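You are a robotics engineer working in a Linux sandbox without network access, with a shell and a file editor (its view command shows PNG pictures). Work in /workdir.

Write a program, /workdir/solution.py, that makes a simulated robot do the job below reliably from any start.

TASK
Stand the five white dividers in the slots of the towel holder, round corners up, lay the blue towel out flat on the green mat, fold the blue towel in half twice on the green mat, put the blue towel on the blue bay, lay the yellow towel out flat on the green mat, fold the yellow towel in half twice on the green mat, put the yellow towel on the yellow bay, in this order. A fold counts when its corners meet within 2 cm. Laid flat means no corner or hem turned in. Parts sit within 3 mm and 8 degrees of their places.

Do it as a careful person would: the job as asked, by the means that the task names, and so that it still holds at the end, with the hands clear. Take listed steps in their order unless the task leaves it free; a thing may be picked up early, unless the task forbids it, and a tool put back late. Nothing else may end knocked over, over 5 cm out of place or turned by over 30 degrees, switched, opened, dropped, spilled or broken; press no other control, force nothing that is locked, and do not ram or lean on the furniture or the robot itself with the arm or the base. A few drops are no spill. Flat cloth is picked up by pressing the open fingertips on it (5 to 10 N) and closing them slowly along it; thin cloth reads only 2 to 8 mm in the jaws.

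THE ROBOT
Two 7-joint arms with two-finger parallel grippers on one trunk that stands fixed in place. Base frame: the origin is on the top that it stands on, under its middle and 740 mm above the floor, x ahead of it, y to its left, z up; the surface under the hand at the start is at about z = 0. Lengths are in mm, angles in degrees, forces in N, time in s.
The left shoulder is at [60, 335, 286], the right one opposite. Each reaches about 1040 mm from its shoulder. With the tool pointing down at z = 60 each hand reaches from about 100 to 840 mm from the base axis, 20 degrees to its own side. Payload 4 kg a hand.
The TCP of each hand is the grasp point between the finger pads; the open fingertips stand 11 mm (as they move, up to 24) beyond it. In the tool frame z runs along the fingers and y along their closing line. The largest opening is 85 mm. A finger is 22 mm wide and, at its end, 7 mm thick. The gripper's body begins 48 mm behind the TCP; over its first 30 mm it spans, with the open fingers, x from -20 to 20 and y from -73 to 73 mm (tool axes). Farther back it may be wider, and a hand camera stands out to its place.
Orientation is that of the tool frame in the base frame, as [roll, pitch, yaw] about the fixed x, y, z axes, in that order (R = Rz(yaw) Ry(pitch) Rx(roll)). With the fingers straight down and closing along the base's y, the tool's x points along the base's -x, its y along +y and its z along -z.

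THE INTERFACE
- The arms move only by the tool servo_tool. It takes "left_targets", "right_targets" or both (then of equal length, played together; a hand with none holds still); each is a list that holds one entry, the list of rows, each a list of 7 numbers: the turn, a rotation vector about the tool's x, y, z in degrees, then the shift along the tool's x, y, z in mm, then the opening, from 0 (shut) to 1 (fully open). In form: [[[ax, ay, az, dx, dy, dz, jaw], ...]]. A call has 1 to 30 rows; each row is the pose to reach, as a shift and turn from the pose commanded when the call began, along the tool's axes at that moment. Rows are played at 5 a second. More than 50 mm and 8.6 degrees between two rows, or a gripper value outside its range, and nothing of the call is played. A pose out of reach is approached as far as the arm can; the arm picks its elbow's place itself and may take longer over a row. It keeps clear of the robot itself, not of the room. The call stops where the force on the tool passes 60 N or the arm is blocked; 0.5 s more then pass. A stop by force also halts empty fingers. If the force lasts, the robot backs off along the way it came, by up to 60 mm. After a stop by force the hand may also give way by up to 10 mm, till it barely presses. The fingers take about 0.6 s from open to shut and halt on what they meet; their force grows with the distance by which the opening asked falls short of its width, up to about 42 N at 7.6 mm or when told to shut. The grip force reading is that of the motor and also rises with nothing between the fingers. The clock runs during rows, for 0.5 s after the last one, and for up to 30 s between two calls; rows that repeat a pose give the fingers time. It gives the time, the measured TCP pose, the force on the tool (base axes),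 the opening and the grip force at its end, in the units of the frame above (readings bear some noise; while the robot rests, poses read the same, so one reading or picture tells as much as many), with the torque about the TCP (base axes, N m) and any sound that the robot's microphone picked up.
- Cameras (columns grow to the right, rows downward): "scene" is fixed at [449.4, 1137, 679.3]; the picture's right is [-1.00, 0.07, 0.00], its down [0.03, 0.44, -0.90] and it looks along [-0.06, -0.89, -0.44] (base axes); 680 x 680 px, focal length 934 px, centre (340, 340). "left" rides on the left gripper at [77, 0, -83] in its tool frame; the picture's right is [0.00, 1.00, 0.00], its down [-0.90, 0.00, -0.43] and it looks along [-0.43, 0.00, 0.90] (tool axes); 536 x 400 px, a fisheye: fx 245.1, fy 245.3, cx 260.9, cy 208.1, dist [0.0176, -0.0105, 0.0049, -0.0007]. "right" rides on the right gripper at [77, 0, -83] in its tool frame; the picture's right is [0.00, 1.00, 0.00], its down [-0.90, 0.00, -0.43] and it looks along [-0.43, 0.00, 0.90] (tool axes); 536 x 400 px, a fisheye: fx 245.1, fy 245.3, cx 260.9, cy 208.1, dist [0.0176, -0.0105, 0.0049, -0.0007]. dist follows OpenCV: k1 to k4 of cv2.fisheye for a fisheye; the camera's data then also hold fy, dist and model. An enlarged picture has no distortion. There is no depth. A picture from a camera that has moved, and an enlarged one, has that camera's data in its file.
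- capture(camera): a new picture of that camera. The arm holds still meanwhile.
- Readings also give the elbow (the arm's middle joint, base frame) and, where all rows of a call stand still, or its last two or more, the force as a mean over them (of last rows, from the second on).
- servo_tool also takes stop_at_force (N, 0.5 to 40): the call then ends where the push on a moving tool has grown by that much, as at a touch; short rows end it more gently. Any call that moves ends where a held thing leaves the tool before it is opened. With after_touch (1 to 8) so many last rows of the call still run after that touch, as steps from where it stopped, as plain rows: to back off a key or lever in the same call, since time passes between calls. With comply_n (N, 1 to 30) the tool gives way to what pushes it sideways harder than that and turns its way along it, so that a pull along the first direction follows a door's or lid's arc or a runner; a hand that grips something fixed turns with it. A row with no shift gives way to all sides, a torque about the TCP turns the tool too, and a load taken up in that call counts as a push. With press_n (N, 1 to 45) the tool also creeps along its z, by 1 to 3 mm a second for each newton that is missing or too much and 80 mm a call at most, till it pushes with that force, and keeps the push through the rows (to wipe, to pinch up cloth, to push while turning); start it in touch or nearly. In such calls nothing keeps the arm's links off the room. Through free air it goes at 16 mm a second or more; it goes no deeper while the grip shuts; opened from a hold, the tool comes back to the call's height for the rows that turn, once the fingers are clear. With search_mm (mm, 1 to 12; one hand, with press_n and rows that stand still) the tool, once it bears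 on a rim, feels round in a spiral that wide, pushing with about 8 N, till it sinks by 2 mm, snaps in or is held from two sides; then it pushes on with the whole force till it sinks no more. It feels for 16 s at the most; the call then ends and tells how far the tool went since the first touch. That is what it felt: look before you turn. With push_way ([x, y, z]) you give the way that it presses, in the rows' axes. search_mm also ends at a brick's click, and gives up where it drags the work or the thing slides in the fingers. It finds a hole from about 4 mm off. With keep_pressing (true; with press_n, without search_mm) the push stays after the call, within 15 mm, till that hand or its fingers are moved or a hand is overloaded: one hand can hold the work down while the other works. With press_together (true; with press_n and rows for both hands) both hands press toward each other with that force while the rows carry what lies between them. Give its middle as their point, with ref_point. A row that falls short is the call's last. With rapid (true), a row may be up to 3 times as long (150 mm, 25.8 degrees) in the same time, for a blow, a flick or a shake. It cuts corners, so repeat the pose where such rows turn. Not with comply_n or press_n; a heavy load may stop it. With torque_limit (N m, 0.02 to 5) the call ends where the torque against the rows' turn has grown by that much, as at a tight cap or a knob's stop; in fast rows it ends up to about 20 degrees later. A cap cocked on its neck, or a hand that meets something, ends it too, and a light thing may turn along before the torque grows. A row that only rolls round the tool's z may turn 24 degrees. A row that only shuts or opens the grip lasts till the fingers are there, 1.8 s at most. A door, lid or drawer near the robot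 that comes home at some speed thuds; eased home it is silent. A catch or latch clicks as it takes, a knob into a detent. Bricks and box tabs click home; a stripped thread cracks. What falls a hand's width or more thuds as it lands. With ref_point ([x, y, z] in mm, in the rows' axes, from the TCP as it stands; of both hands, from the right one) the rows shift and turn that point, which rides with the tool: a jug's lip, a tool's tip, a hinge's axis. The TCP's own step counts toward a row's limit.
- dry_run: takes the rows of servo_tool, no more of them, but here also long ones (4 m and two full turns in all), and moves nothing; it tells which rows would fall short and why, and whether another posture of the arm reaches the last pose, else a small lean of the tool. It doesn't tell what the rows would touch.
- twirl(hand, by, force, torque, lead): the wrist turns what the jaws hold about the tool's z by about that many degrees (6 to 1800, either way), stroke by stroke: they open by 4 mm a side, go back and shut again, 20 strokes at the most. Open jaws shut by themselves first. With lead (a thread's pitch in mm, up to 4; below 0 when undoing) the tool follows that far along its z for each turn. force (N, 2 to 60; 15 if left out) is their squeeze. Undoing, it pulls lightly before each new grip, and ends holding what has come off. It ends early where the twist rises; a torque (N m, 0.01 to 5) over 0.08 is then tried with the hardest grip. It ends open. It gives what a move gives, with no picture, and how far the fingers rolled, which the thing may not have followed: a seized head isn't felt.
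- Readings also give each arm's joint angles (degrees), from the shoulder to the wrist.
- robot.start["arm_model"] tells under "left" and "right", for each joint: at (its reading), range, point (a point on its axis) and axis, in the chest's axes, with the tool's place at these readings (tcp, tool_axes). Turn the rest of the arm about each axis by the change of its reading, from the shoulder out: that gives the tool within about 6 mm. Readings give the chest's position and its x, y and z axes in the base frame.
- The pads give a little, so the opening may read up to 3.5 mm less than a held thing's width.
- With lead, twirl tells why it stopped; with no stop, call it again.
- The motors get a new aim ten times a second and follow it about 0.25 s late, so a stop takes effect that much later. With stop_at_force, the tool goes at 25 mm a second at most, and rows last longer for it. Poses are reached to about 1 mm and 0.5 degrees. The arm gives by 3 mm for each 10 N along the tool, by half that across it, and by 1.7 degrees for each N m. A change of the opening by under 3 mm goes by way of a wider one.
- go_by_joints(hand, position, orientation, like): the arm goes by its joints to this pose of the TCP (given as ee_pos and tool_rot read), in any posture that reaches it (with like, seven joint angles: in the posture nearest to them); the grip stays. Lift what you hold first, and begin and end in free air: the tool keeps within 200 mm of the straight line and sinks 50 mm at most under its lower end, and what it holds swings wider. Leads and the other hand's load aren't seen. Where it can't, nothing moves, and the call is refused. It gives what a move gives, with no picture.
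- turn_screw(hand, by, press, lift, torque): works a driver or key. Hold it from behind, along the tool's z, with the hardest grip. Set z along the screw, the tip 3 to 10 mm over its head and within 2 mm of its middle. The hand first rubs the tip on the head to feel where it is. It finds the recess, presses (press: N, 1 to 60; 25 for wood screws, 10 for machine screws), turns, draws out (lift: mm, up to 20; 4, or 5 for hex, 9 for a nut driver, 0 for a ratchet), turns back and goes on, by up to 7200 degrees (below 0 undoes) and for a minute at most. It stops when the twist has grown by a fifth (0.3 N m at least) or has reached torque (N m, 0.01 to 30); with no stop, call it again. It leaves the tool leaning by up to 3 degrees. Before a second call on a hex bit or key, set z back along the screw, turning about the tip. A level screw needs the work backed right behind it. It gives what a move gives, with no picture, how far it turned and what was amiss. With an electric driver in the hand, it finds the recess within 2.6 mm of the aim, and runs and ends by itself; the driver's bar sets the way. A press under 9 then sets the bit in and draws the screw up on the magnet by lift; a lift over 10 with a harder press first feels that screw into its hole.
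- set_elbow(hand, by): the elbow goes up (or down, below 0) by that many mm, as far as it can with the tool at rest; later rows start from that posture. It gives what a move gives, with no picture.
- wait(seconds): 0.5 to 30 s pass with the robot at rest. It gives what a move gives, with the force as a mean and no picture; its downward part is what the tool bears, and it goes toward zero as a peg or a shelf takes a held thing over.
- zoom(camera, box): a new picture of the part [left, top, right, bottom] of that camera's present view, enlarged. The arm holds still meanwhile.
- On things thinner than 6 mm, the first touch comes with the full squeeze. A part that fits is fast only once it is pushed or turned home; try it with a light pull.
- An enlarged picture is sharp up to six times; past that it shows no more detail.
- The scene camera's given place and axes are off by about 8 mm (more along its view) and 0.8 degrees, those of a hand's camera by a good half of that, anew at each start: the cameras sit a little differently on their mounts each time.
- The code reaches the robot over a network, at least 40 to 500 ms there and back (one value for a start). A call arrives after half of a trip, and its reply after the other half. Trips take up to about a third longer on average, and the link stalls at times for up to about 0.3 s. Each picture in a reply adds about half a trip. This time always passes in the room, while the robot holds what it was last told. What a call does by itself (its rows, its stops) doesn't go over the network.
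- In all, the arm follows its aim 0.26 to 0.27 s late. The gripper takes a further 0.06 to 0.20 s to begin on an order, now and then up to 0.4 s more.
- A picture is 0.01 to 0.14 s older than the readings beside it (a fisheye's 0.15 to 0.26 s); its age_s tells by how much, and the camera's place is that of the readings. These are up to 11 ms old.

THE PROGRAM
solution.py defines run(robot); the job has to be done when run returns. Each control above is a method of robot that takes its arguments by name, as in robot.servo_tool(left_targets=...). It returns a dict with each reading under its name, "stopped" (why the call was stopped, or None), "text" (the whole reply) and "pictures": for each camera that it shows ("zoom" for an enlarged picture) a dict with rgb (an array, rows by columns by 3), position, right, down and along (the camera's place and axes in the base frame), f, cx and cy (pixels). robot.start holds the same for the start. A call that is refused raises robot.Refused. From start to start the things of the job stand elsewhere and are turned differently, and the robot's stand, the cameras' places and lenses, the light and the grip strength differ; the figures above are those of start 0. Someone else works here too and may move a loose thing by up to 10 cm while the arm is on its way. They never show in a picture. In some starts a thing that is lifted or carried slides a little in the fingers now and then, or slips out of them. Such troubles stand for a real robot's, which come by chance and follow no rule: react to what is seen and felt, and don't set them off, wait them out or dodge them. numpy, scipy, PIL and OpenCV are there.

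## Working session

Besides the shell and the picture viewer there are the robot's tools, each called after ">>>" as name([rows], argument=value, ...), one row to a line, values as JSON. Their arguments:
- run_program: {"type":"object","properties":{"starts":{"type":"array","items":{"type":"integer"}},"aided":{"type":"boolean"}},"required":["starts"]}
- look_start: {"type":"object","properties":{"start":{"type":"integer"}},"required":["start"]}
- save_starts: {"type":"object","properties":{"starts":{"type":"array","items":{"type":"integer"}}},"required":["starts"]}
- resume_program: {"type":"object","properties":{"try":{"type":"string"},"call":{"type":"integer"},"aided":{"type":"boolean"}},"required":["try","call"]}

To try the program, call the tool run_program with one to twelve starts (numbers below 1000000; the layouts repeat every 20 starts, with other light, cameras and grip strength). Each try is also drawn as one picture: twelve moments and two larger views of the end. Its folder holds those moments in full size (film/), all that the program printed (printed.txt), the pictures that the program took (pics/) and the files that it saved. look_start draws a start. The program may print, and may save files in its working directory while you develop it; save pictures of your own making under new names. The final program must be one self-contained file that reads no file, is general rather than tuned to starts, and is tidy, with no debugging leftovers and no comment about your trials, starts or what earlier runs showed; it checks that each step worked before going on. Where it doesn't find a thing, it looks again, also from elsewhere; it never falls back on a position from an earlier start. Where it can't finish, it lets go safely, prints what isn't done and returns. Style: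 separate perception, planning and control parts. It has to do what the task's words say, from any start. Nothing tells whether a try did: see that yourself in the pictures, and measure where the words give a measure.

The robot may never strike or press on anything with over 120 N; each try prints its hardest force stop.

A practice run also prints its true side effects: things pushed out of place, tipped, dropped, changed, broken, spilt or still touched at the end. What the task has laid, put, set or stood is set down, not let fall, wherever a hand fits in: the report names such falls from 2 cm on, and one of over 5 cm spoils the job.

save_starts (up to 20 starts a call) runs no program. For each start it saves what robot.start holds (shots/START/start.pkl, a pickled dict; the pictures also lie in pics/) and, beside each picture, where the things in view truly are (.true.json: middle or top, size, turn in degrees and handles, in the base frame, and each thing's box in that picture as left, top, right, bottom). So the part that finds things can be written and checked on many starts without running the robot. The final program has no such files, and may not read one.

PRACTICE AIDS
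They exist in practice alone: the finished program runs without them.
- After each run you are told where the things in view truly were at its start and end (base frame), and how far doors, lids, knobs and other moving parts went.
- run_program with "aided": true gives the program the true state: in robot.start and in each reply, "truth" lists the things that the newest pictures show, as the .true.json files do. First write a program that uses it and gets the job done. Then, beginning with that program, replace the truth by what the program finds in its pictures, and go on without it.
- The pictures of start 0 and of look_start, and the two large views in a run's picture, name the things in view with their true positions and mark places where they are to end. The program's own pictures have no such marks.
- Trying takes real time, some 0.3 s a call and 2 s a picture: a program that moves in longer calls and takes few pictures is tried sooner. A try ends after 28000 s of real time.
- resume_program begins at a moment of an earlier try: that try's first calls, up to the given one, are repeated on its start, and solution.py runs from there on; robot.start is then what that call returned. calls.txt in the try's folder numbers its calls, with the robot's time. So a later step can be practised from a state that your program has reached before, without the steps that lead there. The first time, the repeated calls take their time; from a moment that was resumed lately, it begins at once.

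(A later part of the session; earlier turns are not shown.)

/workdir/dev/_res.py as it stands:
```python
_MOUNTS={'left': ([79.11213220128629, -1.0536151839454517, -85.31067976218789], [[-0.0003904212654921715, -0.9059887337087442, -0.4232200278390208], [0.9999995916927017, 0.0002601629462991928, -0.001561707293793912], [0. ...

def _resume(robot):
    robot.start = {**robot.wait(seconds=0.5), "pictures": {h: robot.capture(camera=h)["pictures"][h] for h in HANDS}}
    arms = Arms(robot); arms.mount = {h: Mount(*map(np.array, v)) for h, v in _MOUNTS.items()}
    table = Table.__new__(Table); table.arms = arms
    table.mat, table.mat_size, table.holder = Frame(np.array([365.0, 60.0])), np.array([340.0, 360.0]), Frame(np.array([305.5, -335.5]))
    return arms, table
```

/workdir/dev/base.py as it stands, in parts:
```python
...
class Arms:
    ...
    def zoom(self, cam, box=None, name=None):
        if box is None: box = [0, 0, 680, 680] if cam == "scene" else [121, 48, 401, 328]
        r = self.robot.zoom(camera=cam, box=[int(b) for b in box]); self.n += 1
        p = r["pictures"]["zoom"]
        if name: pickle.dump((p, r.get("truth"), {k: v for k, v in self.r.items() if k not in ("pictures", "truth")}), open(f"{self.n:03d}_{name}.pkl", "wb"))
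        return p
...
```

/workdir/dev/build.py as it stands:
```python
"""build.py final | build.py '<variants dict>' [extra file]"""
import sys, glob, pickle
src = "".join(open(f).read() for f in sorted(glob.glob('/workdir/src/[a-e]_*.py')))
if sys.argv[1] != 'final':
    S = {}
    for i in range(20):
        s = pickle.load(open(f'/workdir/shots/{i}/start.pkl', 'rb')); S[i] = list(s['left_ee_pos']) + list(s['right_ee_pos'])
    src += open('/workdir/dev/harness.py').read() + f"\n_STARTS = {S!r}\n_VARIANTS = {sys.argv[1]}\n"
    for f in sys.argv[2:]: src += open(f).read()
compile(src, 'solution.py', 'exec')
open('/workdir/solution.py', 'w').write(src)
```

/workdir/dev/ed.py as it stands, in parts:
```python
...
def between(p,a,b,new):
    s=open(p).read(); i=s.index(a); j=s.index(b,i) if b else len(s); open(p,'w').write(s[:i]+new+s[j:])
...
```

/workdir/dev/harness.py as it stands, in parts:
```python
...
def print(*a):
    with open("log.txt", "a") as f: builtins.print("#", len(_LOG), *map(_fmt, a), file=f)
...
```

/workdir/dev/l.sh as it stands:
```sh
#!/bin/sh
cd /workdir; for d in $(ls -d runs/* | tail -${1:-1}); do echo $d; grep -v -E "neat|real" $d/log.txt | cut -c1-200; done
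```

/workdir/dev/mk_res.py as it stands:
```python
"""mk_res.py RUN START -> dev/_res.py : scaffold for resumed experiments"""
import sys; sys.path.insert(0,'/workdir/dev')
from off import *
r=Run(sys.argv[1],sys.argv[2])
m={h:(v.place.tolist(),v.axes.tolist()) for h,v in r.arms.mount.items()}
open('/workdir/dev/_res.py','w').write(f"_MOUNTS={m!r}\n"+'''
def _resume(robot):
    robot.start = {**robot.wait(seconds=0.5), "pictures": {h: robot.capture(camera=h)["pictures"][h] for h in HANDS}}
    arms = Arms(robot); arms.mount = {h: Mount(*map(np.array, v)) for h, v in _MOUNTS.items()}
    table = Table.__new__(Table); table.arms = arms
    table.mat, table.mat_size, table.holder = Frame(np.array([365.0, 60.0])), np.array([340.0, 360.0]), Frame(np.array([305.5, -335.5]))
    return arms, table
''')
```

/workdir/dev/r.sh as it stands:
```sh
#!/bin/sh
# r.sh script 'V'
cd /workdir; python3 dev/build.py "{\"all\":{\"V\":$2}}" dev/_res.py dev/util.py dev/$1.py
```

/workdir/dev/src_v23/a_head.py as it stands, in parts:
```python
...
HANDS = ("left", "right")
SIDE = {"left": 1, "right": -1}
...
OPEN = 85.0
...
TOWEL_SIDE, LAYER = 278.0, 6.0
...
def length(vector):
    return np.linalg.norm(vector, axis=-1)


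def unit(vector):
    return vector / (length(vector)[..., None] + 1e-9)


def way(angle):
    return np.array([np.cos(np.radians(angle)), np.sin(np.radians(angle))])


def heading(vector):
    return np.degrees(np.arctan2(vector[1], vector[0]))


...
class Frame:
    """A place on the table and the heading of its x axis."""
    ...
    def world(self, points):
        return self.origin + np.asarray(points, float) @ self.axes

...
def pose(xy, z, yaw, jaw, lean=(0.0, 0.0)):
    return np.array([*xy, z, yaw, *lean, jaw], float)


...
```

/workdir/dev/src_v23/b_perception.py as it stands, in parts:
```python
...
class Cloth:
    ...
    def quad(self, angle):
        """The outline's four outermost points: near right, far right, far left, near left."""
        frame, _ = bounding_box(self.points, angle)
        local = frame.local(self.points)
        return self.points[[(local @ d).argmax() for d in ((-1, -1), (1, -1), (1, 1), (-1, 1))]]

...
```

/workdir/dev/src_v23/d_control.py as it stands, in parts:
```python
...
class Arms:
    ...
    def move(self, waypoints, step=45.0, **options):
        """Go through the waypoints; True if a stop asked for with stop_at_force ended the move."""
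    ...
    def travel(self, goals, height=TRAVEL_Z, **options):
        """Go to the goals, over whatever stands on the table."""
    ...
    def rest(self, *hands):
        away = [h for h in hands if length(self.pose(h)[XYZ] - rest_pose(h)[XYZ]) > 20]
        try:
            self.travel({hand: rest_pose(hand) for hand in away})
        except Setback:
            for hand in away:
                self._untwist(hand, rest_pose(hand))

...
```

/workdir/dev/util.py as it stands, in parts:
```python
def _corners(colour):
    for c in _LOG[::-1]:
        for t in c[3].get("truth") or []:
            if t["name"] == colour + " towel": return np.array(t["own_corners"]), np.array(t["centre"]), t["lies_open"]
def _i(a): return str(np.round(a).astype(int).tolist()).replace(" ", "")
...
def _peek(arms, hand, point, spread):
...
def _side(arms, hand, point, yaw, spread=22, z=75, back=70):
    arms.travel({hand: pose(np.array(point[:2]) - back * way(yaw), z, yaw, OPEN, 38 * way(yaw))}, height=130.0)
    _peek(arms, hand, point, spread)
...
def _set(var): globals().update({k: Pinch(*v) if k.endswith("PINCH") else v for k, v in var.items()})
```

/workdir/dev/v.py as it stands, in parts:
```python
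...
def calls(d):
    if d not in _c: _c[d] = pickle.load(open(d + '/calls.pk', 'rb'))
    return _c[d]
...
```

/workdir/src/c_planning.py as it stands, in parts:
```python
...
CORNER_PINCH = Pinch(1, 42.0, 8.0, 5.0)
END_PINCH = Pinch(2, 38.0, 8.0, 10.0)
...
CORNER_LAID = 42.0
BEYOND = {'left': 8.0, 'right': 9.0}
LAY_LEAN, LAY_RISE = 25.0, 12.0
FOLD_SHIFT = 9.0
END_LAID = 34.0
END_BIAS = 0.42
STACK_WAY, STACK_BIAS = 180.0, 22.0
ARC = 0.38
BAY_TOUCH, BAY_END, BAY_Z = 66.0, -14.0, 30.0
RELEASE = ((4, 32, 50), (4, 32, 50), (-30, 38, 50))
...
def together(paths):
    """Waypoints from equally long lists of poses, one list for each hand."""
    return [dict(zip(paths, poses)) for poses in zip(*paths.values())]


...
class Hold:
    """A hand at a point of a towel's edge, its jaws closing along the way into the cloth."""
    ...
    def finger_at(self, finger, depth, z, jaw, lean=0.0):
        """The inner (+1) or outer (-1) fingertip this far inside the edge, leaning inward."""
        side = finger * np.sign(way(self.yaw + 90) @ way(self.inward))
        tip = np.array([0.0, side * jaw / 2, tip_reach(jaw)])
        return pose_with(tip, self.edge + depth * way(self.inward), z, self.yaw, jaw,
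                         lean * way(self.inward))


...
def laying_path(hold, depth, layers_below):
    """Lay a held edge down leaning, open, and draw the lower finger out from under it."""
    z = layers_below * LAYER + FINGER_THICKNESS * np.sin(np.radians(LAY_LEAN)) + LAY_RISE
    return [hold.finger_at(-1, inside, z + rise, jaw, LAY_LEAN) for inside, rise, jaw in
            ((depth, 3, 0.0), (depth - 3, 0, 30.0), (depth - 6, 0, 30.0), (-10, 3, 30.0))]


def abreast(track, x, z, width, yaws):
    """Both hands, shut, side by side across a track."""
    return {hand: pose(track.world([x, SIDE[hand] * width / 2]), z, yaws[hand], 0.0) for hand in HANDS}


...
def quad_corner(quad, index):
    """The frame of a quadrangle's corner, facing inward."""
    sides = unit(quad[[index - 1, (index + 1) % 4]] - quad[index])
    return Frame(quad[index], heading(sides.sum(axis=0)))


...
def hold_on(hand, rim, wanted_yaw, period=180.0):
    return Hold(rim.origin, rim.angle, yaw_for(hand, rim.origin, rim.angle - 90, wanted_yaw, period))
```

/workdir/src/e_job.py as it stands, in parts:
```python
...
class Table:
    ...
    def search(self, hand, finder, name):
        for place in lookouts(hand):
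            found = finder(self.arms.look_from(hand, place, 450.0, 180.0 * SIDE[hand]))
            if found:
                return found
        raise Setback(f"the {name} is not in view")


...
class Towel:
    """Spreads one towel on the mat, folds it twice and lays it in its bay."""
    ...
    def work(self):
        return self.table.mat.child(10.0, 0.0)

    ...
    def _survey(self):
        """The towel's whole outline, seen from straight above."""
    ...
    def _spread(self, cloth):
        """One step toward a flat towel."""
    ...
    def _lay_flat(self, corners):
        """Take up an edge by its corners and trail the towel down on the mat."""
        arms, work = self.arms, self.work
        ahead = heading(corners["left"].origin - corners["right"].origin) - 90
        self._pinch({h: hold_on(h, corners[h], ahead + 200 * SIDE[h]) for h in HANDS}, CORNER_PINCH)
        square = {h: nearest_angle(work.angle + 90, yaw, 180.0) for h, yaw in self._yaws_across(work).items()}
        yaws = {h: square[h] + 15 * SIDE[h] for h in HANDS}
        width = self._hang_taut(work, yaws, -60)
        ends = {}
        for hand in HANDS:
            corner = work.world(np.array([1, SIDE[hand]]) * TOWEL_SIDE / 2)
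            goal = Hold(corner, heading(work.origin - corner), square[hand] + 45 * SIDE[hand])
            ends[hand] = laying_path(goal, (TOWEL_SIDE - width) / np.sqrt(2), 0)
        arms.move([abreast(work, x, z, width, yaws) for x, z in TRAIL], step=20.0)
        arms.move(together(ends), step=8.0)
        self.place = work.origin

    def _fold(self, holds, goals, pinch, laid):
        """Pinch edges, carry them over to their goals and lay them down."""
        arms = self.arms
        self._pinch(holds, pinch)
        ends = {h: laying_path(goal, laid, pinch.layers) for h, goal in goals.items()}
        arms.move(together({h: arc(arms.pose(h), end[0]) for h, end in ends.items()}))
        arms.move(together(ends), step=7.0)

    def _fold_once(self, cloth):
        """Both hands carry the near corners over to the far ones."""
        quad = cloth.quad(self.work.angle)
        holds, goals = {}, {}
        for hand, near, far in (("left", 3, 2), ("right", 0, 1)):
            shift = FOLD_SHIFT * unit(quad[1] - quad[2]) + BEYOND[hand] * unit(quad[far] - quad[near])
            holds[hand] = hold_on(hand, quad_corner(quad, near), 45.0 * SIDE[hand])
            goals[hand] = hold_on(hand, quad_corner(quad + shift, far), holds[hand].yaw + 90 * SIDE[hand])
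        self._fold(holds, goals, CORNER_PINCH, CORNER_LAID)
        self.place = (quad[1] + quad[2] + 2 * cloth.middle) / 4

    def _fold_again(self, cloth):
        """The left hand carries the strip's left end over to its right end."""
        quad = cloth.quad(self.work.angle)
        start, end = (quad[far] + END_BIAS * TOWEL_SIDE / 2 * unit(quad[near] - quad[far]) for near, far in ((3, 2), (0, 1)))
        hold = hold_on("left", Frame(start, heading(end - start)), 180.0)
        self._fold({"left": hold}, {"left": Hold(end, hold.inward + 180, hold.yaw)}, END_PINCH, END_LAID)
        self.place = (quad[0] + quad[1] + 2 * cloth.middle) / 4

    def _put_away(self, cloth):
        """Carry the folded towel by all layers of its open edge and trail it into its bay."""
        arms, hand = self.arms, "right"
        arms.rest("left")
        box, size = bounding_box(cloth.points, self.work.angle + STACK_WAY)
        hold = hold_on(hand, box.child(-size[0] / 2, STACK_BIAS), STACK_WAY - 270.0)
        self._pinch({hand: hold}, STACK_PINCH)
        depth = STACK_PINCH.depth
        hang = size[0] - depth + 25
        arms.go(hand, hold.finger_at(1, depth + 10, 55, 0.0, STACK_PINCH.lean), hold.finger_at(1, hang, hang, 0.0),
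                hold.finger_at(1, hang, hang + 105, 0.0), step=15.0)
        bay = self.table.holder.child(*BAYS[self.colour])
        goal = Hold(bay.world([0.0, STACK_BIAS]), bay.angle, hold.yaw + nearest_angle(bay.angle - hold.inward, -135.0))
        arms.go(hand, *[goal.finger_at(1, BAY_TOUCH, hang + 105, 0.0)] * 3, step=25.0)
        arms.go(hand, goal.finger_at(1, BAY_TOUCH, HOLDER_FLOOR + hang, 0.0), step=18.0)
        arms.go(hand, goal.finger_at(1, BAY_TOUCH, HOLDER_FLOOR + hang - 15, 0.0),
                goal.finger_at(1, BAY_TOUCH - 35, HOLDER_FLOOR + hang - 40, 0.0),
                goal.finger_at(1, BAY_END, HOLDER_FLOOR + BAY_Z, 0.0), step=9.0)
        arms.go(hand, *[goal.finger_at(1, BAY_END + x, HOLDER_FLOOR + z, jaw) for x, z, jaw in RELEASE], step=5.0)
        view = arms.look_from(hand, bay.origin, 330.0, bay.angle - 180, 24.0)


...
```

```bash
cd /workdir && python3 dev/mk_res.py 045 12 && cat > dev/x_side.py <<'E'
def _custom_run(robot):
    _set(V)
    arms, table = _resume(robot)
    towel = Towel(arms, table, "blue"); towel.folds = 1; towel.place = np.array([449.0, 64.0])
    cloth = towel._survey()
    def side(y):
        _side(arms, "left", [505, y, 10], 290, 24, z=95, back=40)
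    print(_i(_corners("blue")[0]), cloth.quad(0.0))
    arms.robot.zoom(camera="scene", box=[200, 300, 460, 560])
    towel._fold_again(cloth); towel.folds = 2
    cloth = towel._survey(); print("quarter", _i(_corners("blue")[0]))
    arms.rest("left")
    for y in (0, 60):
        arms.travel({"right": pose([530, y], 75, -10, OPEN, 20 * way(180))}, height=130.0)
        _peek(arms, "right", [505, y, 10], 30)
E
sh dev/r.sh x_side '{}'; python3 dev/v.py calls 045 12 231 245 | cut -c1-130
```

```text
231 servo finish/_fold_once/_fold  l 12 [523.9 192.3  51.9] F [ 0.2  0.  -0.1] o 30.1 r 12 [519.  -82.7  52.9] F [1.  0.5 0.1] o 2
232 servo finish/_survey/rest/travel  r 13 [ 458.9 -383.6  271.7] F [-0.5  0.7 -0.1] o 85.5
233 servo finish/_survey/look_from/travel  l 13 [377.2  61.4 265.6] F [ 0.1 -0.4  0.1] o 85.3
234 wait finish/_survey/look_from/look 
235 zoom finish/_survey/look_from/look {'camera': 'left'}
236 go_by ish/_fold_again/_fold/_pinch/travel/_untwist {'hand': 'left', 'position': [377.3, 61.4, 265.3], 'orientation': [179.9, -
237 servo finish/_fold_again/_fold/_pinch/travel  l 8 [452.5 185.5  70.9] F [-0.1 -0.5 -0.7] o 48.0
238 servo finish/_fold_again/_fold/_pinch  l 5 [448.8 185.3  28.2] F [-0.4 -0.2  0. ] o 48.0
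239 servo finish/_fold_again/_fold/_pinch {'press_n': 8.0} l 20 [451.3 164.2  29.4] F [0.2 3.2 6.7] o 8.3
240 servo finish/_fold_again/_fold  l 24 [441.  -49.6  48.2] F [-0.2  0.2  0.1] o 7.1
241 servo finish/_fold_again/_fold  l 11 [443.1 -79.1  57.5] F [ 0.3  0.  -0.3] o 29.6
242 servo finish/_survey/look_from/travel  l 8 [375.1  -6.3 206.4] F [ 0.5 -0.7 -0.7] o 85.3
243 wait finish/_survey/look_from/look 
244 zoom finish/_survey/look_from/look {'camera': 'left'}
245 servo finish/_put_away/rest/travel  l 12 [460.3 383.3 271.8] F [-0.5 -1.2 -0.3] o 85.3
```

```bash
cd /workdir && cat > dev/x_side.py <<'E'
def _far(arms, y, spread=32):
    arms.travel({"left": pose([560, y], 28, 180, OPEN, 20 * way(180))}, height=100.0)
    _peek(arms, "left", [505, y, 10], spread)
def _custom_run(robot):
    _set(V)
    arms, table = _resume(robot)
    towel = Towel(arms, table, "blue"); towel.folds = 1; towel.place = np.array([449.0, 64.0])
    cloth = towel._survey()
    print(_i(_corners("blue")[0]), cloth.quad(0.0))
    _far(arms, 140); _far(arms, 20, 38)
    towel._fold_again(cloth); towel.folds = 2
    cloth = towel._survey(); print("quarter", _i(_corners("blue")[0]))
    _far(arms, 20, 36)
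E
sh dev/r.sh x_side '{}'
```

```text
(no output)
```

>>> resume_program(try="045_start12", call=235, aided=true)

```text
start 12: the program ran to its end; ended at 469 s after 24 calls; force stops 0; side effects: none; picture: runs/046_start12/film.png
truly, at the start (base frame, mm): white divider middle [632.0, -395.0, 44.0], turned 26.0 degrees; white divider middle [613.0, -358.0, 44.0], turned 26.0 degrees; white divider middle [594.0, -320.0, 44.0], turned 26.0 degrees; white divider middle [576.0, -283.0, 44.0], turned 26.0 degrees; white divider middle [557.0, -245.0, 44.0], turned 26.0 degrees; blue towel middle [281.0, 348.0, 23.0], its own corners [[221.0, 386.0, 3.0], [297.0, 330.0, 4.0], [364.0, 234.0, 12.0], [226.0, 411.0, 38.0]], 27% lying open; green mat top [365.0, 60.0, 0.0], turned -90.0 degrees; blue bay top [305.0, -237.0, 12.0], turned -90.0 degrees; yellow towel middle [481.0, 348.0, 23.0], its own corners [[421.0, 386.0, 3.0], [497.0, 330.0, 4.0], [566.0, 236.0, 12.0], [426.0, 409.0, 37.0]], 27% lying open; yellow bay top [305.0, -433.0, 12.0], turned -90.0 degrees; divider stand middle [594.0, -320.0, 9.0], turned 26.0 degrees; wooden towel holder middle [315.0, -335.0, 13.0], turned -90.0 degrees
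truly, at the end (base frame, mm): white divider middle [313.0, -531.0, 50.0], turned 0.0 degrees; white divider middle [410.0, -432.0, 50.0], turned 90.0 degrees; white divider middle [313.0, -336.0, 50.0], turned 0.0 degrees; white divider middle [409.0, -239.0, 50.0], turned 90.0 degrees; white divider middle [312.0, -141.0, 50.0], turned 0.0 degrees; blue towel middle [439.0, -13.0, 13.0], its own corners [[495.0, -77.0, 10.0], [504.0, -72.0, 8.0], [504.0, -73.0, 30.0], [507.0, -72.0, 17.0]], 27% lying open; green mat top [365.0, 60.0, 0.0], turned -90.0 degrees; blue bay top [306.0, -238.0, 12.0], turned -90.0 degrees; yellow towel middle [481.0, 348.0, 23.0], its own corners [[421.0, 386.0, 3.0], [497.0, 330.0, 4.0], [566.0, 236.0, 12.0], [426.0, 409.0, 37.0]], 27% lying open; yellow bay top [306.0, -433.0, 12.0], turned -90.0 degrees; wooden towel holder middle [316.0, -336.0, 13.0], turned -90.0 degrees; divider stand middle [594.0, -320.0, 9.0], turned 26.0 degrees
```

```bash
cd /workdir; sh dev/l.sh; python3 dev/v.py pics '046:12:_far|_survey' 500 3 nomark
```

```text
runs/046_start12
# 0 variant 19 {'V': {}}
# 7 [[497,-71,12],[504,-72,9],[513,198,3],[515,179,14]] [[369.8 -76.4] [501.1 -69.3] [509.2 193.0] [380.1 197.8]]
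# 16 pinch [8.3]
# 21 quarter [[495,-77,10],[504,-72,8],[504,-73,30],[507,-72,17]]
6 tiles
```

View /workdir/pics/sheet.jpg

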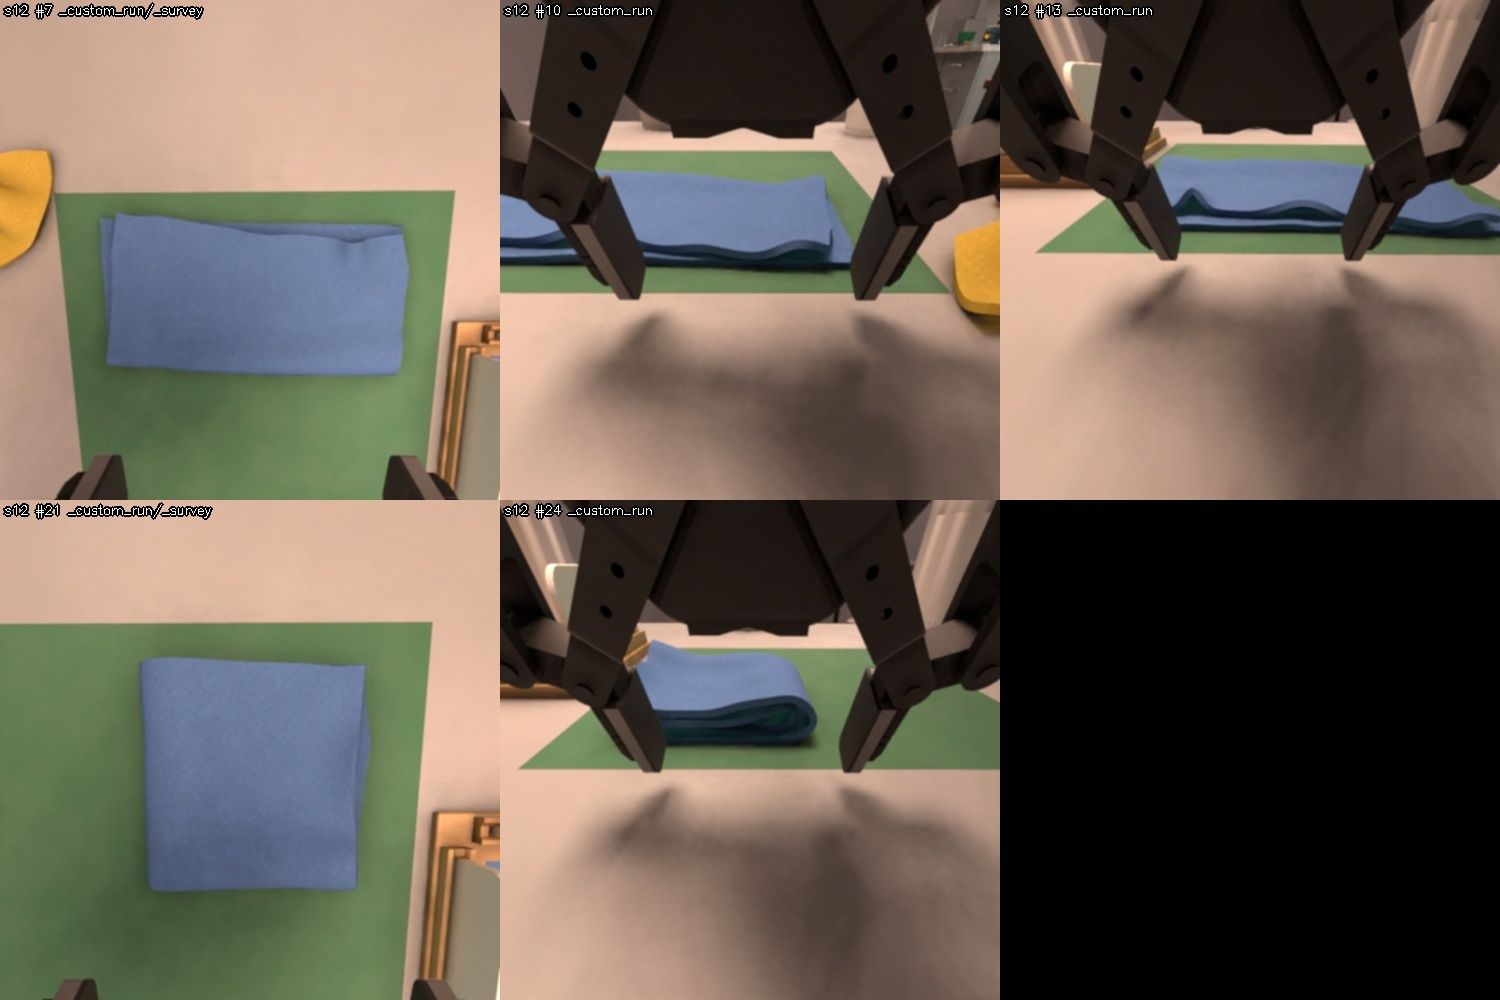

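```bash
cd /workdir && cat > dev/fd.py <<'E'
"""fold data: list of dicts per towel"""
import sys, glob, re, numpy as np
sys.path.insert(0,'/workdir/dev'); from v import *
sp=lambda c:np.linalg.norm(c[:,None,:2]-c[None,:,:2],axis=2).max()
def data(run):
    out=[]
    for d in sorted(glob.glob(f'/workdir/runs/{int(run):03d}_*'),key=lambda d:int(d.split('start')[-1])):
        log=calls(d)[0]; last={}; stage=prev=None; T=None; steps=''
        var=open(d+'/log.txt').readline().split(' ',4)[-1].strip()
        for n,(name,where,kw,r) in enumerate(log,1):
            if name=='zoom':
                for t in r.get('truth') or []:
                    if 'own_corners' in t: last[t['name'].split()[0]]=(np.array(t['own_corners']),np.array(t['centre']),n)
            m=re.search(r'_fold_once|_fold_again|_put_away|_lay_flat|_free_an_edge|_shake_out|_even|_survey',where)
            now=m.group(0) if m else stage
            if now!=stage or n==len(log):
                if now in('_lay_flat','_free_an_edge','_shake_out'): steps+=now[1]
                if now=='_fold_once':
                    col=min(last,key=lambda k:np.linalg.norm(last[k][1][:2]-[365,60])); c,mid,k=last[col]
                    order=[int(((c-mid)[:,:2]@q).argmax()) for q in ((1,-1),(-1,-1),(-1,1),(1,1))]
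                    T=dict(id=d.split('start')[-1]+col[0],var=var,flat=c[order],n={'flat':k},steps=steps,dir=d); out.append(T); steps=''
                key={'_fold_once':'half','_fold_again':'quarter'}.get(prev) if stage=='_survey' else 'bay' if stage=='_put_away' else None
                if key and T: T[key]=last[col][0][order]; T[key+'_mid']=last[col][1]; T['n'][key]=last[col][2]
                prev,stage=stage,now
            if T and 'press_n' in kw and stage in('_fold_once','_fold_again','_put_away'):
                T['w'+stage]=[r[h+'_opening'] for h in('right','left') if h+'_targets' in kw]
    return out
E
python3 - <<'E'
import sys; sys.path.insert(0,'dev'); from fd import *
for T in data(45):
    if 'bay' not in T: continue
    h,q,b=T['half'],T['quarter'],T['bay']*[-1,-1,1]
    ab=lambda c:(c[0,1]-c[1,1])+(c[3,1]-c[2,1])
    print(T['id'],T['w_fold_once'],'L1',int(h[3,1]-h[0,1]),'L2 flat',int(T['flat'][2,1]-T['flat'][1,1]),'L2',int(h[2,1]-h[1,1]),'ab',int(ab(q)),int(ab(b)),T['w_fold_again'],T['w_put_away'])
E
```

```text
0b [3.9, 4.5] L1 268 L2 flat 276 L2 260 ab 21 27 [8.1] [13.8]
0y [4.3, 3.1] L1 267 L2 flat 277 L2 254 ab 19 41 [8.9] [13.0]
1b [3.0, 4.4] L1 263 L2 flat 272 L2 256 ab 18 22 [12.3] [16.0]
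1y [3.1, 4.6] L1 265 L2 flat 277 L2 255 ab 20 13 [9.8] [14.2]
2b [4.3, 4.3] L1 271 L2 flat 276 L2 257 ab 12 31 [6.8] [14.4]
2y [2.7, 5.3] L1 274 L2 flat 276 L2 260 ab 13 24 [6.7] [13.9]
5b [3.4, 3.6] L1 268 L2 flat 274 L2 257 ab 12 20 [11.4] [15.7]
5y [3.4, 3.9] L1 266 L2 flat 278 L2 254 ab 15 30 [11.2] [15.0]
6b [5.1, 5.2] L1 262 L2 flat 278 L2 244 ab 15 26 [12.0] [16.6]
6y [3.0, 5.5] L1 270 L2 flat 277 L2 261 ab 20 34 [8.9] [14.6]
7b [2.9, 4.9] L1 267 L2 flat 278 L2 257 ab 19 30 [8.4] [14.4]
8b [4.4, 3.4] L1 264 L2 flat 277 L2 252 ab 13 28 [11.3] [16.4]
8y [4.7, 4.9] L1 269 L2 flat 275 L2 258 ab 19 39 [8.8] [15.9]
9b [3.6, 4.0] L1 270 L2 flat 278 L2 259 ab 11 22 [7.0] [13.6]
9y [2.9, 2.8] L1 268 L2 flat 276 L2 255 ab 15 18 [6.8] [13.1]
10b [3.7, 4.7] L1 266 L2 flat 277 L2 255 ab 20 23 [8.4] [15.9]
10y [4.8, 4.1] L1 266 L2 flat 277 L2 251 ab 13 26 [9.7] [14.4]
11b [2.9, 4.1] L1 267 L2 flat 277 L2 264 ab 17 13 [8.8] [15.2]
11y [3.1, 4.8] L1 268 L2 flat 278 L2 264 ab 21 23 [7.6] [13.9]
12b [3.6, 4.7] L1 270 L2 flat 276 L2 250 ab 4 2 [8.3] [11.1]
12y [3.7, 3.9] L1 265 L2 flat 277 L2 249 ab 7 1 [7.6] [13.7]
19b [3.0, 4.1] L1 271 L2 flat 273 L2 255 ab 14 31 [10.1] [13.8]
19y [5.0, 3.9] L1 269 L2 flat 277 L2 256 ab 13 26 [7.0] [13.7]
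```

```bash
cd /workdir && python3 - <<'E'
import sys; sys.path.insert(0,'dev'); from fd import *
np.set_printoptions(precision=0,suppress=True)
for T in data(45):
    if 'bay' not in T or T['id'][:-1] not in('12','11','9','6','2'): continue
    log=calls(T['dir'])[0]
    k=[n for n in range(T['n']['flat'],T['n']['half']) if 'press_n' in log[n][2]][0]
    r0,r1,r2,r3=[log[k+i][3] for i in(-1,0,1,2)]
    print(T['id'],'start',np.array(r0['right_ee_pos'])-T['flat'][1],np.array(r0['left_ee_pos'])-T['flat'][2],'grip',r1['right_grip_force'],'F',r1['right_ft_force'][2],r1['left_ft_force'][2],'arc end',np.array(r2['right_ee_pos'])-T['flat'][0],np.array(r2['left_ee_pos'])-T['flat'][3],'sep',round(r1['left_ee_pos'][1]-r1['right_ee_pos'][1]),round(r2['left_ee_pos'][1]-r2['right_ee_pos'][1]),'L2',int(T['half'][2,1]-T['half'][1,1]))
E
python3 dev/v.py pics 045:12:300,310 045:6:230,240 045:8:296,306 045:11:224,234 375 4 nomark
```

```text
2b start [12. 11. 20.] [ 12. -14.  22.] grip 12.3 F 6.8 8.2 arc end [-12.  10.  26.] [-13. -34.  40.] sep 216 221 L2 257
2y start [11. 12. 21.] [ 13. -14.  20.] grip 33.1 F 6.7 7.4 arc end [-11.  10.  26.] [-14. -36.  40.] sep 216 223 L2 260
6b start [13. 13. 20.] [ 14. -14.  25.] grip 5.7 F 9.2 9.0 arc end [-15.  13.  33.] [-16. -32.  40.] sep 218 212 L2 244
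6y start [11. 10. 17.] [ 12. -13.  20.] grip 33.6 F 6.5 6.8 arc end [-10.  10.  26.] [-17. -33.  41.] sep 217 220 L2 261
9b start [11. 10. 22.] [ 14. -13.  22.] grip 31.4 F 7.5 6.2 arc end [-12.  11.  28.] [-16. -36.  41.] sep 219 222 L2 259
9y start [ 9. 13. 21.] [ 7. -9. 11.] grip 31.6 F 8.8 7.1 arc end [-11.  12.  30.] [-17. -33.  41.] sep 220 221 L2 255
11b start [12. 12. 22.] [ 14. -12.  21.] grip 28.3 F 9.1 6.4 arc end [-10.  11.  26.] [-17. -32.  40.] sep 216 221 L2 264
11y start [11. 12. 18.] [ 10. -12.  18.] grip 25.8 F 9.1 7.5 arc end [-14.  12.  32.] [-16. -33.  40.] sep 218 219 L2 264
12b start [11. 12. 24.] [ 12. -12.  19.] grip 44.8 F 8.5 7.9 arc end [-14.  14.  32.] [-17. -34.  40.] sep 218 220 L2 250
12y start [12. 13. 20.] [ 13. -13.  23.] grip 44.8 F 8.2 7.2 arc end [-13.  11.  30.] [-14. -33.  40.] sep 218 221 L2 249
8 tiles
```

View /workdir/pics/sheet.jpg

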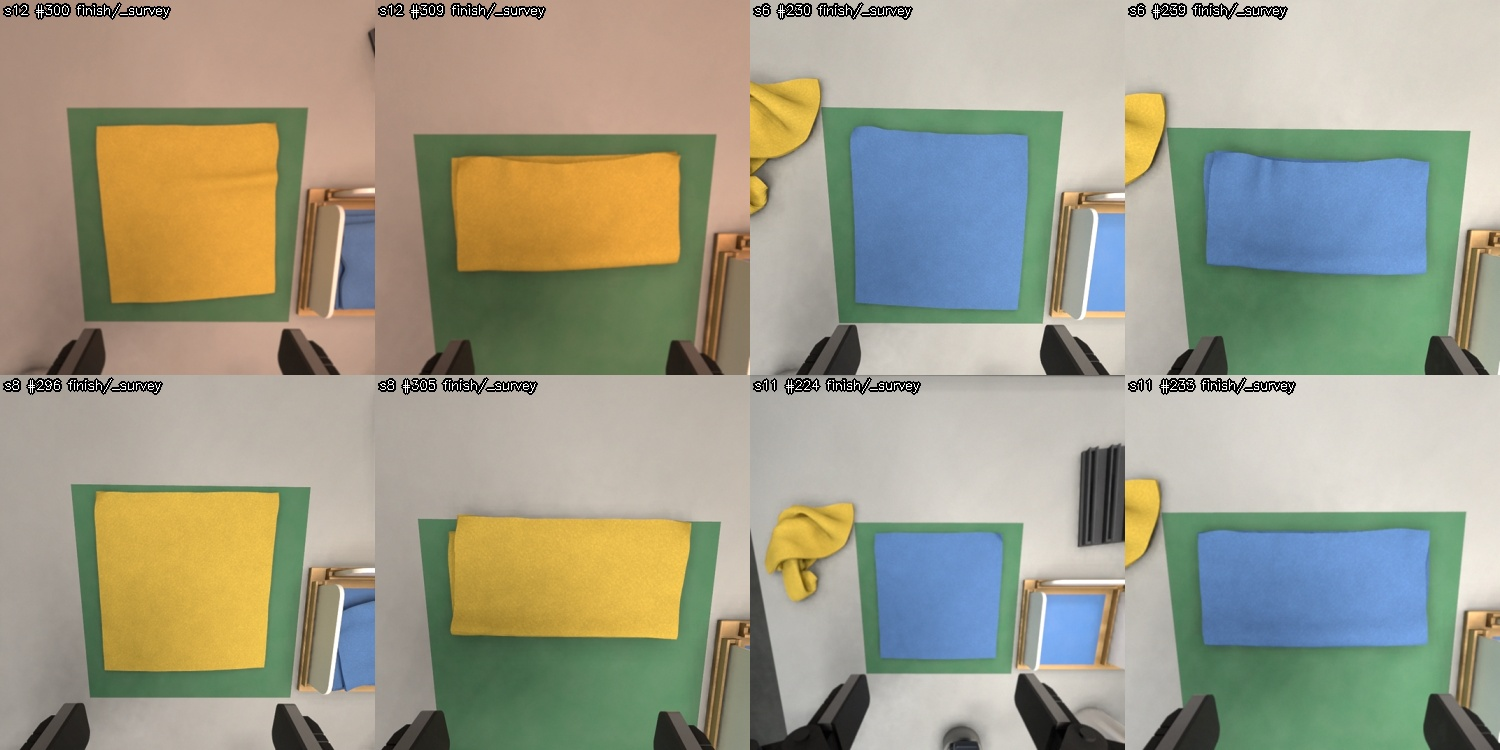

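```bash
cd /workdir && python3 dev/mk_res.py 045 11 && cat >> dev/util.py <<'E'
def _far(arms, y, spread=32, x=505):
    arms.travel({"left": pose([x + 55, y], 28, 180, OPEN, 20 * way(180))}, height=100.0)
    _peek(arms, "left", [x, y, 10], spread)
E
cat > dev/x_iron.py <<'E'
def _custom_run(robot):
    _set(V)
    arms, table = _resume(robot)
    towel = Towel(arms, table, "blue"); towel.place = np.array([380.0, 60.0])
    cloth = towel._survey()
    print(_i(_corners("blue")[0]), cloth.quad(0.0))
    _far(arms, -50, 25, 510)
    for z, press in ((7.5, 0), (7, 2.0), (7, 6.0)):
        quad = cloth.quad(0.0)
        holds = {h: hold_on(h, quad_corner(quad, i), 135.0 * SIDE[h]) for h, i in (("left", 2), ("right", 1))}
        path = lambda *steps: together({h: [hold.finger_at(1, d, zz, 0.0) for d, zz in steps] for h, hold in holds.items()})
        arms.travel(path((60, 40))[0], height=100.0)
        arms.move(path((60, z), (60, z)), step=10.0)
        arms.move(path((60, z), (60, z), (60, z), (-15, z)), step=5.0, **({"press_n": press} if press else {}))
        cloth = towel._survey()
        print(z, press, _i(_corners("blue")[0]))
        _far(arms, -50, 25, 510)
E
sh dev/r.sh x_iron '{}'
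```

```text
(no output)
```

>>> resume_program(try="045_start11", call=224, aided=true)

```text
start 11: the program ran to its end; ended at 454 s after 45 calls; force stops 0; side effects: none; picture: runs/047_start11/film.png
truly, at the start (base frame, mm): white divider middle [594.0, -413.0, 44.0], turned 6.0 degrees; white divider middle [589.0, -371.0, 44.0], turned 6.0 degrees; white divider middle [585.0, -329.0, 44.0], turned 6.0 degrees; white divider middle [580.0, -288.0, 44.0], turned 6.0 degrees; white divider middle [576.0, -246.0, 44.0], turned 6.0 degrees; blue towel middle [281.0, 348.0, 23.0], its own corners [[221.0, 386.0, 3.0], [297.0, 330.0, 4.0], [364.0, 234.0, 12.0], [226.0, 411.0, 38.0]], 27% lying open; green mat top [365.0, 60.0, 0.0], turned -90.0 degrees; blue bay top [305.0, -237.0, 12.0], turned -90.0 degrees; yellow towel middle [481.0, 348.0, 23.0], its own corners [[421.0, 386.0, 3.0], [497.0, 330.0, 4.0], [566.0, 236.0, 12.0], [426.0, 409.0, 37.0]], 27% lying open; yellow bay top [305.0, -433.0, 12.0], turned -90.0 degrees; wooden towel holder middle [315.0, -335.0, 13.0], turned -90.0 degrees; divider stand middle [585.0, -329.0, 9.0], turned 6.0 degrees
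truly, at the end (base frame, mm): white divider middle [312.0, -530.0, 50.0], turned 0.0 degrees; white divider middle [408.0, -432.0, 50.0], turned 90.0 degrees; white divider middle [312.0, -335.0, 50.0], turned 0.0 degrees; white divider middle [408.0, -237.0, 50.0], turned 90.0 degrees; white divider middle [310.0, -139.0, 50.0], turned 0.0 degrees; blue towel middle [437.0, 71.0, 3.0], its own corners [[300.0, -69.0, 4.0], [575.0, -61.0, 12.0], [573.0, 208.0, 3.0], [300.0, 208.0, 5.0]], 99% lying open; green mat top [365.0, 60.0, 0.0], turned -90.0 degrees; blue bay top [305.0, -237.0, 12.0], turned -90.0 degrees; yellow towel middle [481.0, 348.0, 23.0], its own corners [[421.0, 386.0, 3.0], [497.0, 330.0, 4.0], [566.0, 236.0, 12.0], [426.0, 409.0, 37.0]], 27% lying open; yellow bay top [305.0, -432.0, 12.0], turned -90.0 degrees; divider stand middle [585.0, -329.0, 9.0], turned 6.0 degrees; wooden towel holder middle [315.0, -335.0, 13.0], turned -90.0 degrees
```

```bash
cd /workdir; sh dev/l.sh; python3 dev/v.py pics '047:11:_far|_survey' 375 4 nomark
```

```text
runs/047_start11
# 0 variant 5 {'V': {}}
# 9 [[238,-77,4],[507,-69,17],[512,195,3],[238,200,5]] [[238.9 -74.9] [509.3 -71.8] [509.5 193.7] [239.3 198.7]]
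# 22 7.5 0 [[239,-78,4],[515,-78,13],[512,195,3],[238,200,5]]
# 32 7 2.0 [[263,-74,4],[538,-77,12],[543,198,3],[265,204,5]]
# 42 7 6.0 [[300,-69,4],[575,-61,12],[573,208,3],[300,208,5]]
12 tiles
```

View /workdir/pics/sheet.jpg

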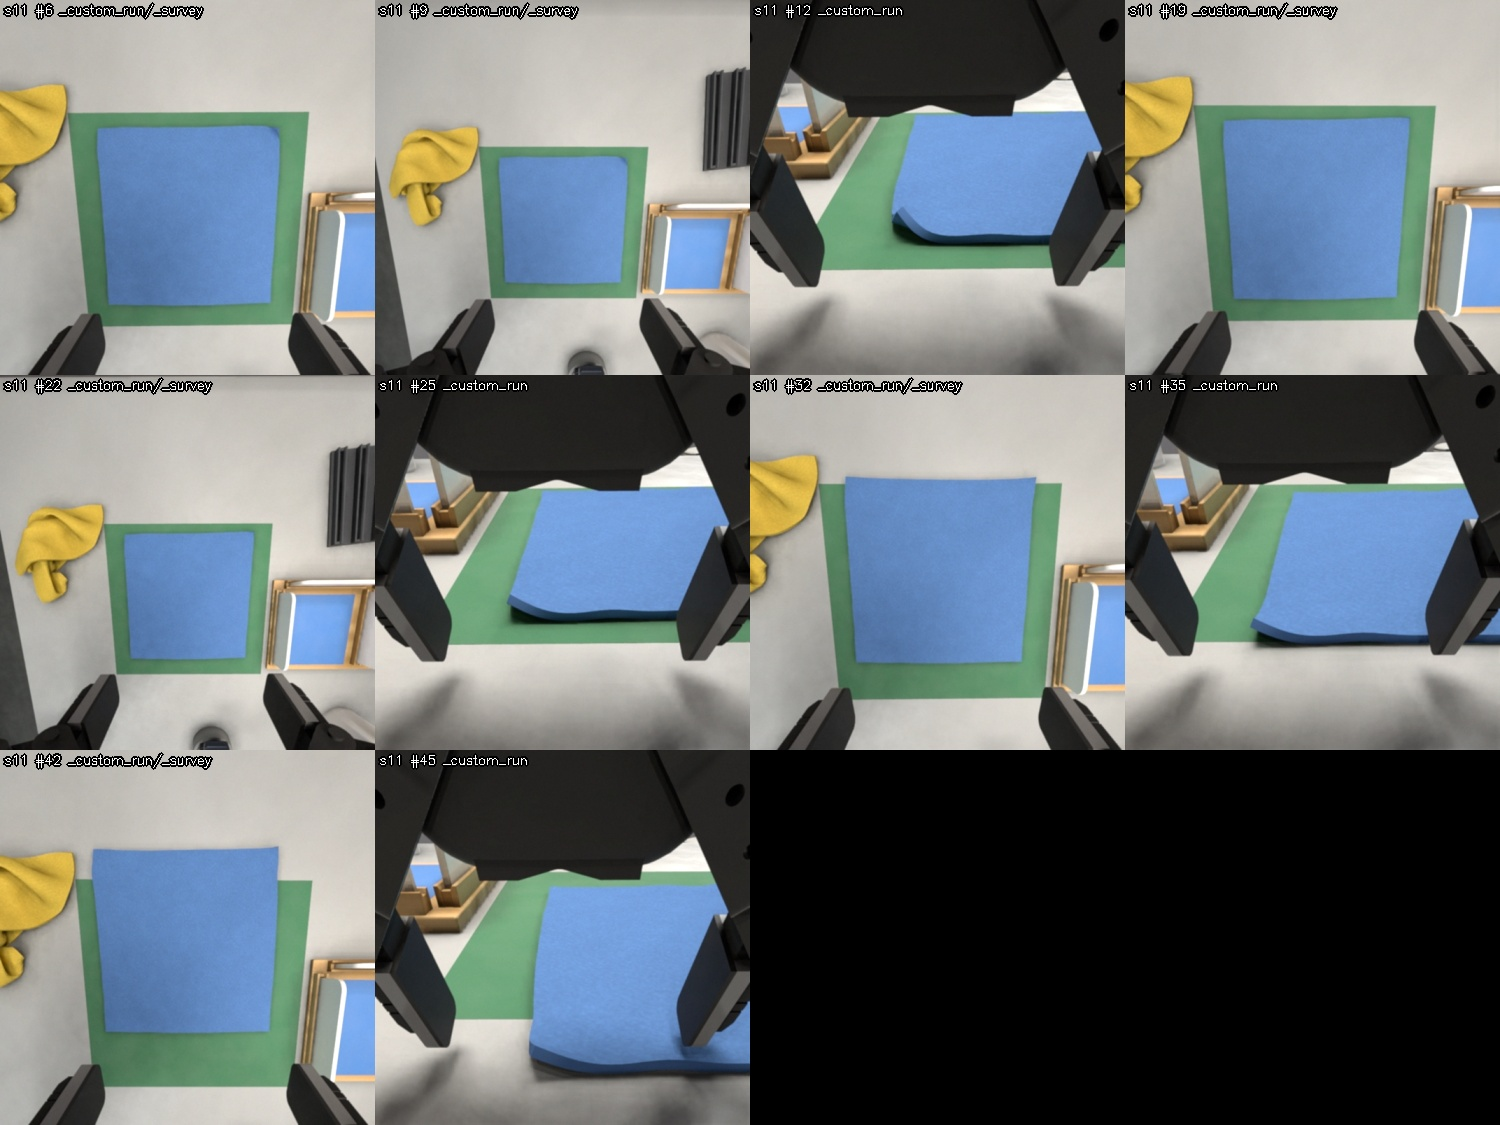

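```bash
cd /workdir && python3 - <<'E'
import sys; sys.path.insert(0,'dev'); from ed import *
sub(C,'''def abreast(track''','''def smoothing_path(hold, layers):
    """Stroke outward just over a laid edge, which takes out the curl that the jaws have left."""
    z = layers * LAYER + SKIM
    return [hold.finger_at(1, inside, z + rise, jaw) for inside, rise, jaw in
            ((15, 30, 30.0), (55, 30, 0.0), (55, 0, 0.0), (50, 0, 0.0), (-12, 0, 0.0), (-12, 25, 0.0))]


def abreast(track''',
"ARC = 0.38","ARC = 0.38\nSKIM, SKIM_FOLD = 1.5, 1",
"BEYOND = {'left': 8.0, 'right': 9.0}","BEYOND = {'left': 4.0, 'right': 4.0}","FOLD_SHIFT = 9.0","FOLD_SHIFT = 12.0")
sub(J,'''        ends = {}
        for hand in HANDS:
            corner = work.world(np.array([1, SIDE[hand]]) * TOWEL_SIDE / 2)
            goal = Hold(corner, heading(work.origin - corner), square[hand] + 45 * SIDE[hand])
            ends[hand] = laying_path(goal, (TOWEL_SIDE - width) / np.sqrt(2), 0)
''','''        ends = {}
        for hand in HANDS:
            corner = work.world(np.array([1, SIDE[hand]]) * TOWEL_SIDE / 2)
            goal = Hold(corner, heading(work.origin - corner), square[hand] + 45 * SIDE[hand])
            ends[hand] = laying_path(goal, (TOWEL_SIDE - width) / np.sqrt(2), 0) + smoothing_path(goal, 1)
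''',
'''        self._fold(holds, goals, CORNER_PINCH, CORNER_LAID)
''','''        self._fold(holds, goals, CORNER_PINCH, CORNER_LAID)
        if SKIM_FOLD:
            self.arms.move(together({h: smoothing_path(goal, 2) for h, goal in goals.items()}), step=8.0)
        self.lower = quad
''')
between(J,'    def _fold_again(self','    def _put_away','''    def _fold_again(self, cloth):
        """The left hand carries the strip's left end over to the right end of its lower layer."""
        quad = cloth.quad(self.work.angle)
        self.place = (quad[0] + quad[1] + 2 * cloth.middle) / 4
        if length(quad[1:3] - self.lower[1:3]).max() < 30:
            quad = self.lower
        start, end = (quad[far] + END_BIAS * TOWEL_SIDE / 2 * unit(quad[near] - quad[far]) for near, far in ((3, 2), (0, 1)))
        hold = hold_on("left", Frame(start, heading(end - start)), 180.0)
        self._fold({"left": hold}, {"left": Hold(end, hold.inward + 180, hold.yaw)}, END_PINCH, END_LAID)

''')
sub(C,"END_LAID = 34.0","END_LAID = 27.0")
E
cat > dev/x_chain.py <<'E'
def _custom_run(robot):
    _set(V)
    arms, table = _resume(robot)
    colour = V.get("colour", "blue")
    towel = Towel(arms, table, colour); towel.place = np.array([380.0, 60.0])
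    cloth = towel._survey(); quad = cloth.quad(0.0)
    holds = {h: hold_on(h, quad_corner(quad, i), 135.0 * SIDE[h]) for h, i in (("left", 2), ("right", 1))}
    paths = together({h: smoothing_path(hold, 1) for h, hold in holds.items()})
    arms.travel(paths[0], height=100.0); arms.move(paths, step=8.0)
    cloth = towel._survey()
    c, mid, _ = _corners(colour)
    order = [int(((c - mid)[:, :2] @ q).argmax()) for q in ((1, -1), (-1, -1), (-1, 1), (1, 1))]
    print("flat", _i(c[order]), cloth.quad(0.0))
    towel._fold_once(cloth); towel.folds = 1
    cloth = towel._survey(); c = _corners(colour)[0][order]
    print("half", _i(c[[0, 3]]), _i([c[1] - c[0], c[2] - c[3]]))
    if V.get("side"): _far(arms, -50, 28); _far(arms, 170, 28)
    towel._fold_again(cloth); towel.folds = 2
    cloth = towel._survey(); c = _corners(colour)[0][order]
    print("quarter", _i(c[0]), _i(c[1:] - c[0]), _spread(c))
    if V.get("side"): _far(arms, -60, 28)
    towel._put_away(cloth); c = _corners(colour)[0][order]; e = c[1:] - c[0]
    print("bay", _i(c[0]), _i(np.c_[-e[:, 1], e[:, 0], e[:, 2]] if STACK_WAY == 90 else e * [-1, -1, 1]), _spread(c))
E
sh dev/r.sh x_chain '{"side":1,"STACK_BIAS":0}'
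```

```text
(no output)
```

>>> resume_program(try="045_start11", call=224, aided=true)

```text
start 11: the program ran to its end; ended at 508 s after 56 calls; force stops 0; side effects: none; picture: runs/048_start11/film.png
truly, at the start (base frame, mm): white divider middle [594.0, -413.0, 44.0], turned 6.0 degrees; white divider middle [589.0, -371.0, 44.0], turned 6.0 degrees; white divider middle [585.0, -329.0, 44.0], turned 6.0 degrees; white divider middle [580.0, -288.0, 44.0], turned 6.0 degrees; white divider middle [576.0, -246.0, 44.0], turned 6.0 degrees; blue towel middle [281.0, 348.0, 23.0], its own corners [[221.0, 386.0, 3.0], [297.0, 330.0, 4.0], [364.0, 234.0, 12.0], [226.0, 411.0, 38.0]], 27% lying open; green mat top [365.0, 60.0, 0.0], turned -90.0 degrees; blue bay top [305.0, -237.0, 12.0], turned -90.0 degrees; yellow towel middle [481.0, 348.0, 23.0], its own corners [[421.0, 386.0, 3.0], [497.0, 330.0, 4.0], [566.0, 236.0, 12.0], [426.0, 409.0, 37.0]], 27% lying open; yellow bay top [305.0, -433.0, 12.0], turned -90.0 degrees; wooden towel holder middle [315.0, -335.0, 13.0], turned -90.0 degrees; divider stand middle [585.0, -329.0, 9.0], turned 6.0 degrees
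truly, at the end (base frame, mm): white divider middle [312.0, -530.0, 50.0], turned 0.0 degrees; white divider middle [408.0, -432.0, 50.0], turned 90.0 degrees; white divider middle [312.0, -335.0, 50.0], turned 0.0 degrees; white divider middle [408.0, -237.0, 50.0], turned 90.0 degrees; white divider middle [310.0, -139.0, 50.0], turned 0.0 degrees; blue towel middle [300.0, -240.0, 26.0], its own corners [[260.0, -170.0, 15.0], [230.0, -196.0, 20.0], [242.0, -176.0, 42.0], [244.0, -169.0, 15.0]], 26% lying open; green mat top [365.0, 60.0, 0.0], turned -90.0 degrees; blue bay top [305.0, -237.0, 12.0], turned -90.0 degrees; yellow towel middle [481.0, 348.0, 23.0], its own corners [[421.0, 386.0, 3.0], [497.0, 330.0, 4.0], [566.0, 236.0, 12.0], [426.0, 409.0, 37.0]], 27% lying open; yellow bay top [305.0, -432.0, 12.0], turned -90.0 degrees; wooden towel holder middle [315.0, -335.0, 13.0], turned -90.0 degrees; divider stand middle [585.0, -329.0, 9.0], turned 6.0 degrees
```

```bash
cd /workdir; sh dev/l.sh; python3 dev/v.py pics '048:11:.' 300 5 nomark
```

```text
runs/048_start11
# 0 variant 5 {'V': {'side': 1, 'STACK_BIAS': 0}}
# 15 flat [[512,-75,13],[238,-77,4],[238,200,5],[512,195,3]] [[238.7 -75.0] [512.9 -75.8] [509.6 193.5] [239.3 198.9]]
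# 18 pinch [3.8 3.5]
# 25 half [[511,-77,7],[512,196,3]] [[-6,-4,4],[0,-16,11]]
# 34 pinch [8.3]
# 39 quarter [512,-76,5] [[-6,-4,4],[1,-10,6],[0,-4,21]] [10 21]
# 44 NOTE _custom_run/_put_away/rest/travel [left hand out of reach, approached as far as the arm can: row 4 (row 4: joint 4, 6 at its end (1 is at the shoulder); short by 41.0 mm and 0.0 degrees)]
# 48 pinch [12.5]
# 56 bay [230,-196,20] [[-30,-26,-5],[-14,-27,-5],[-12,-20,22]] [39 40]
15 tiles
```

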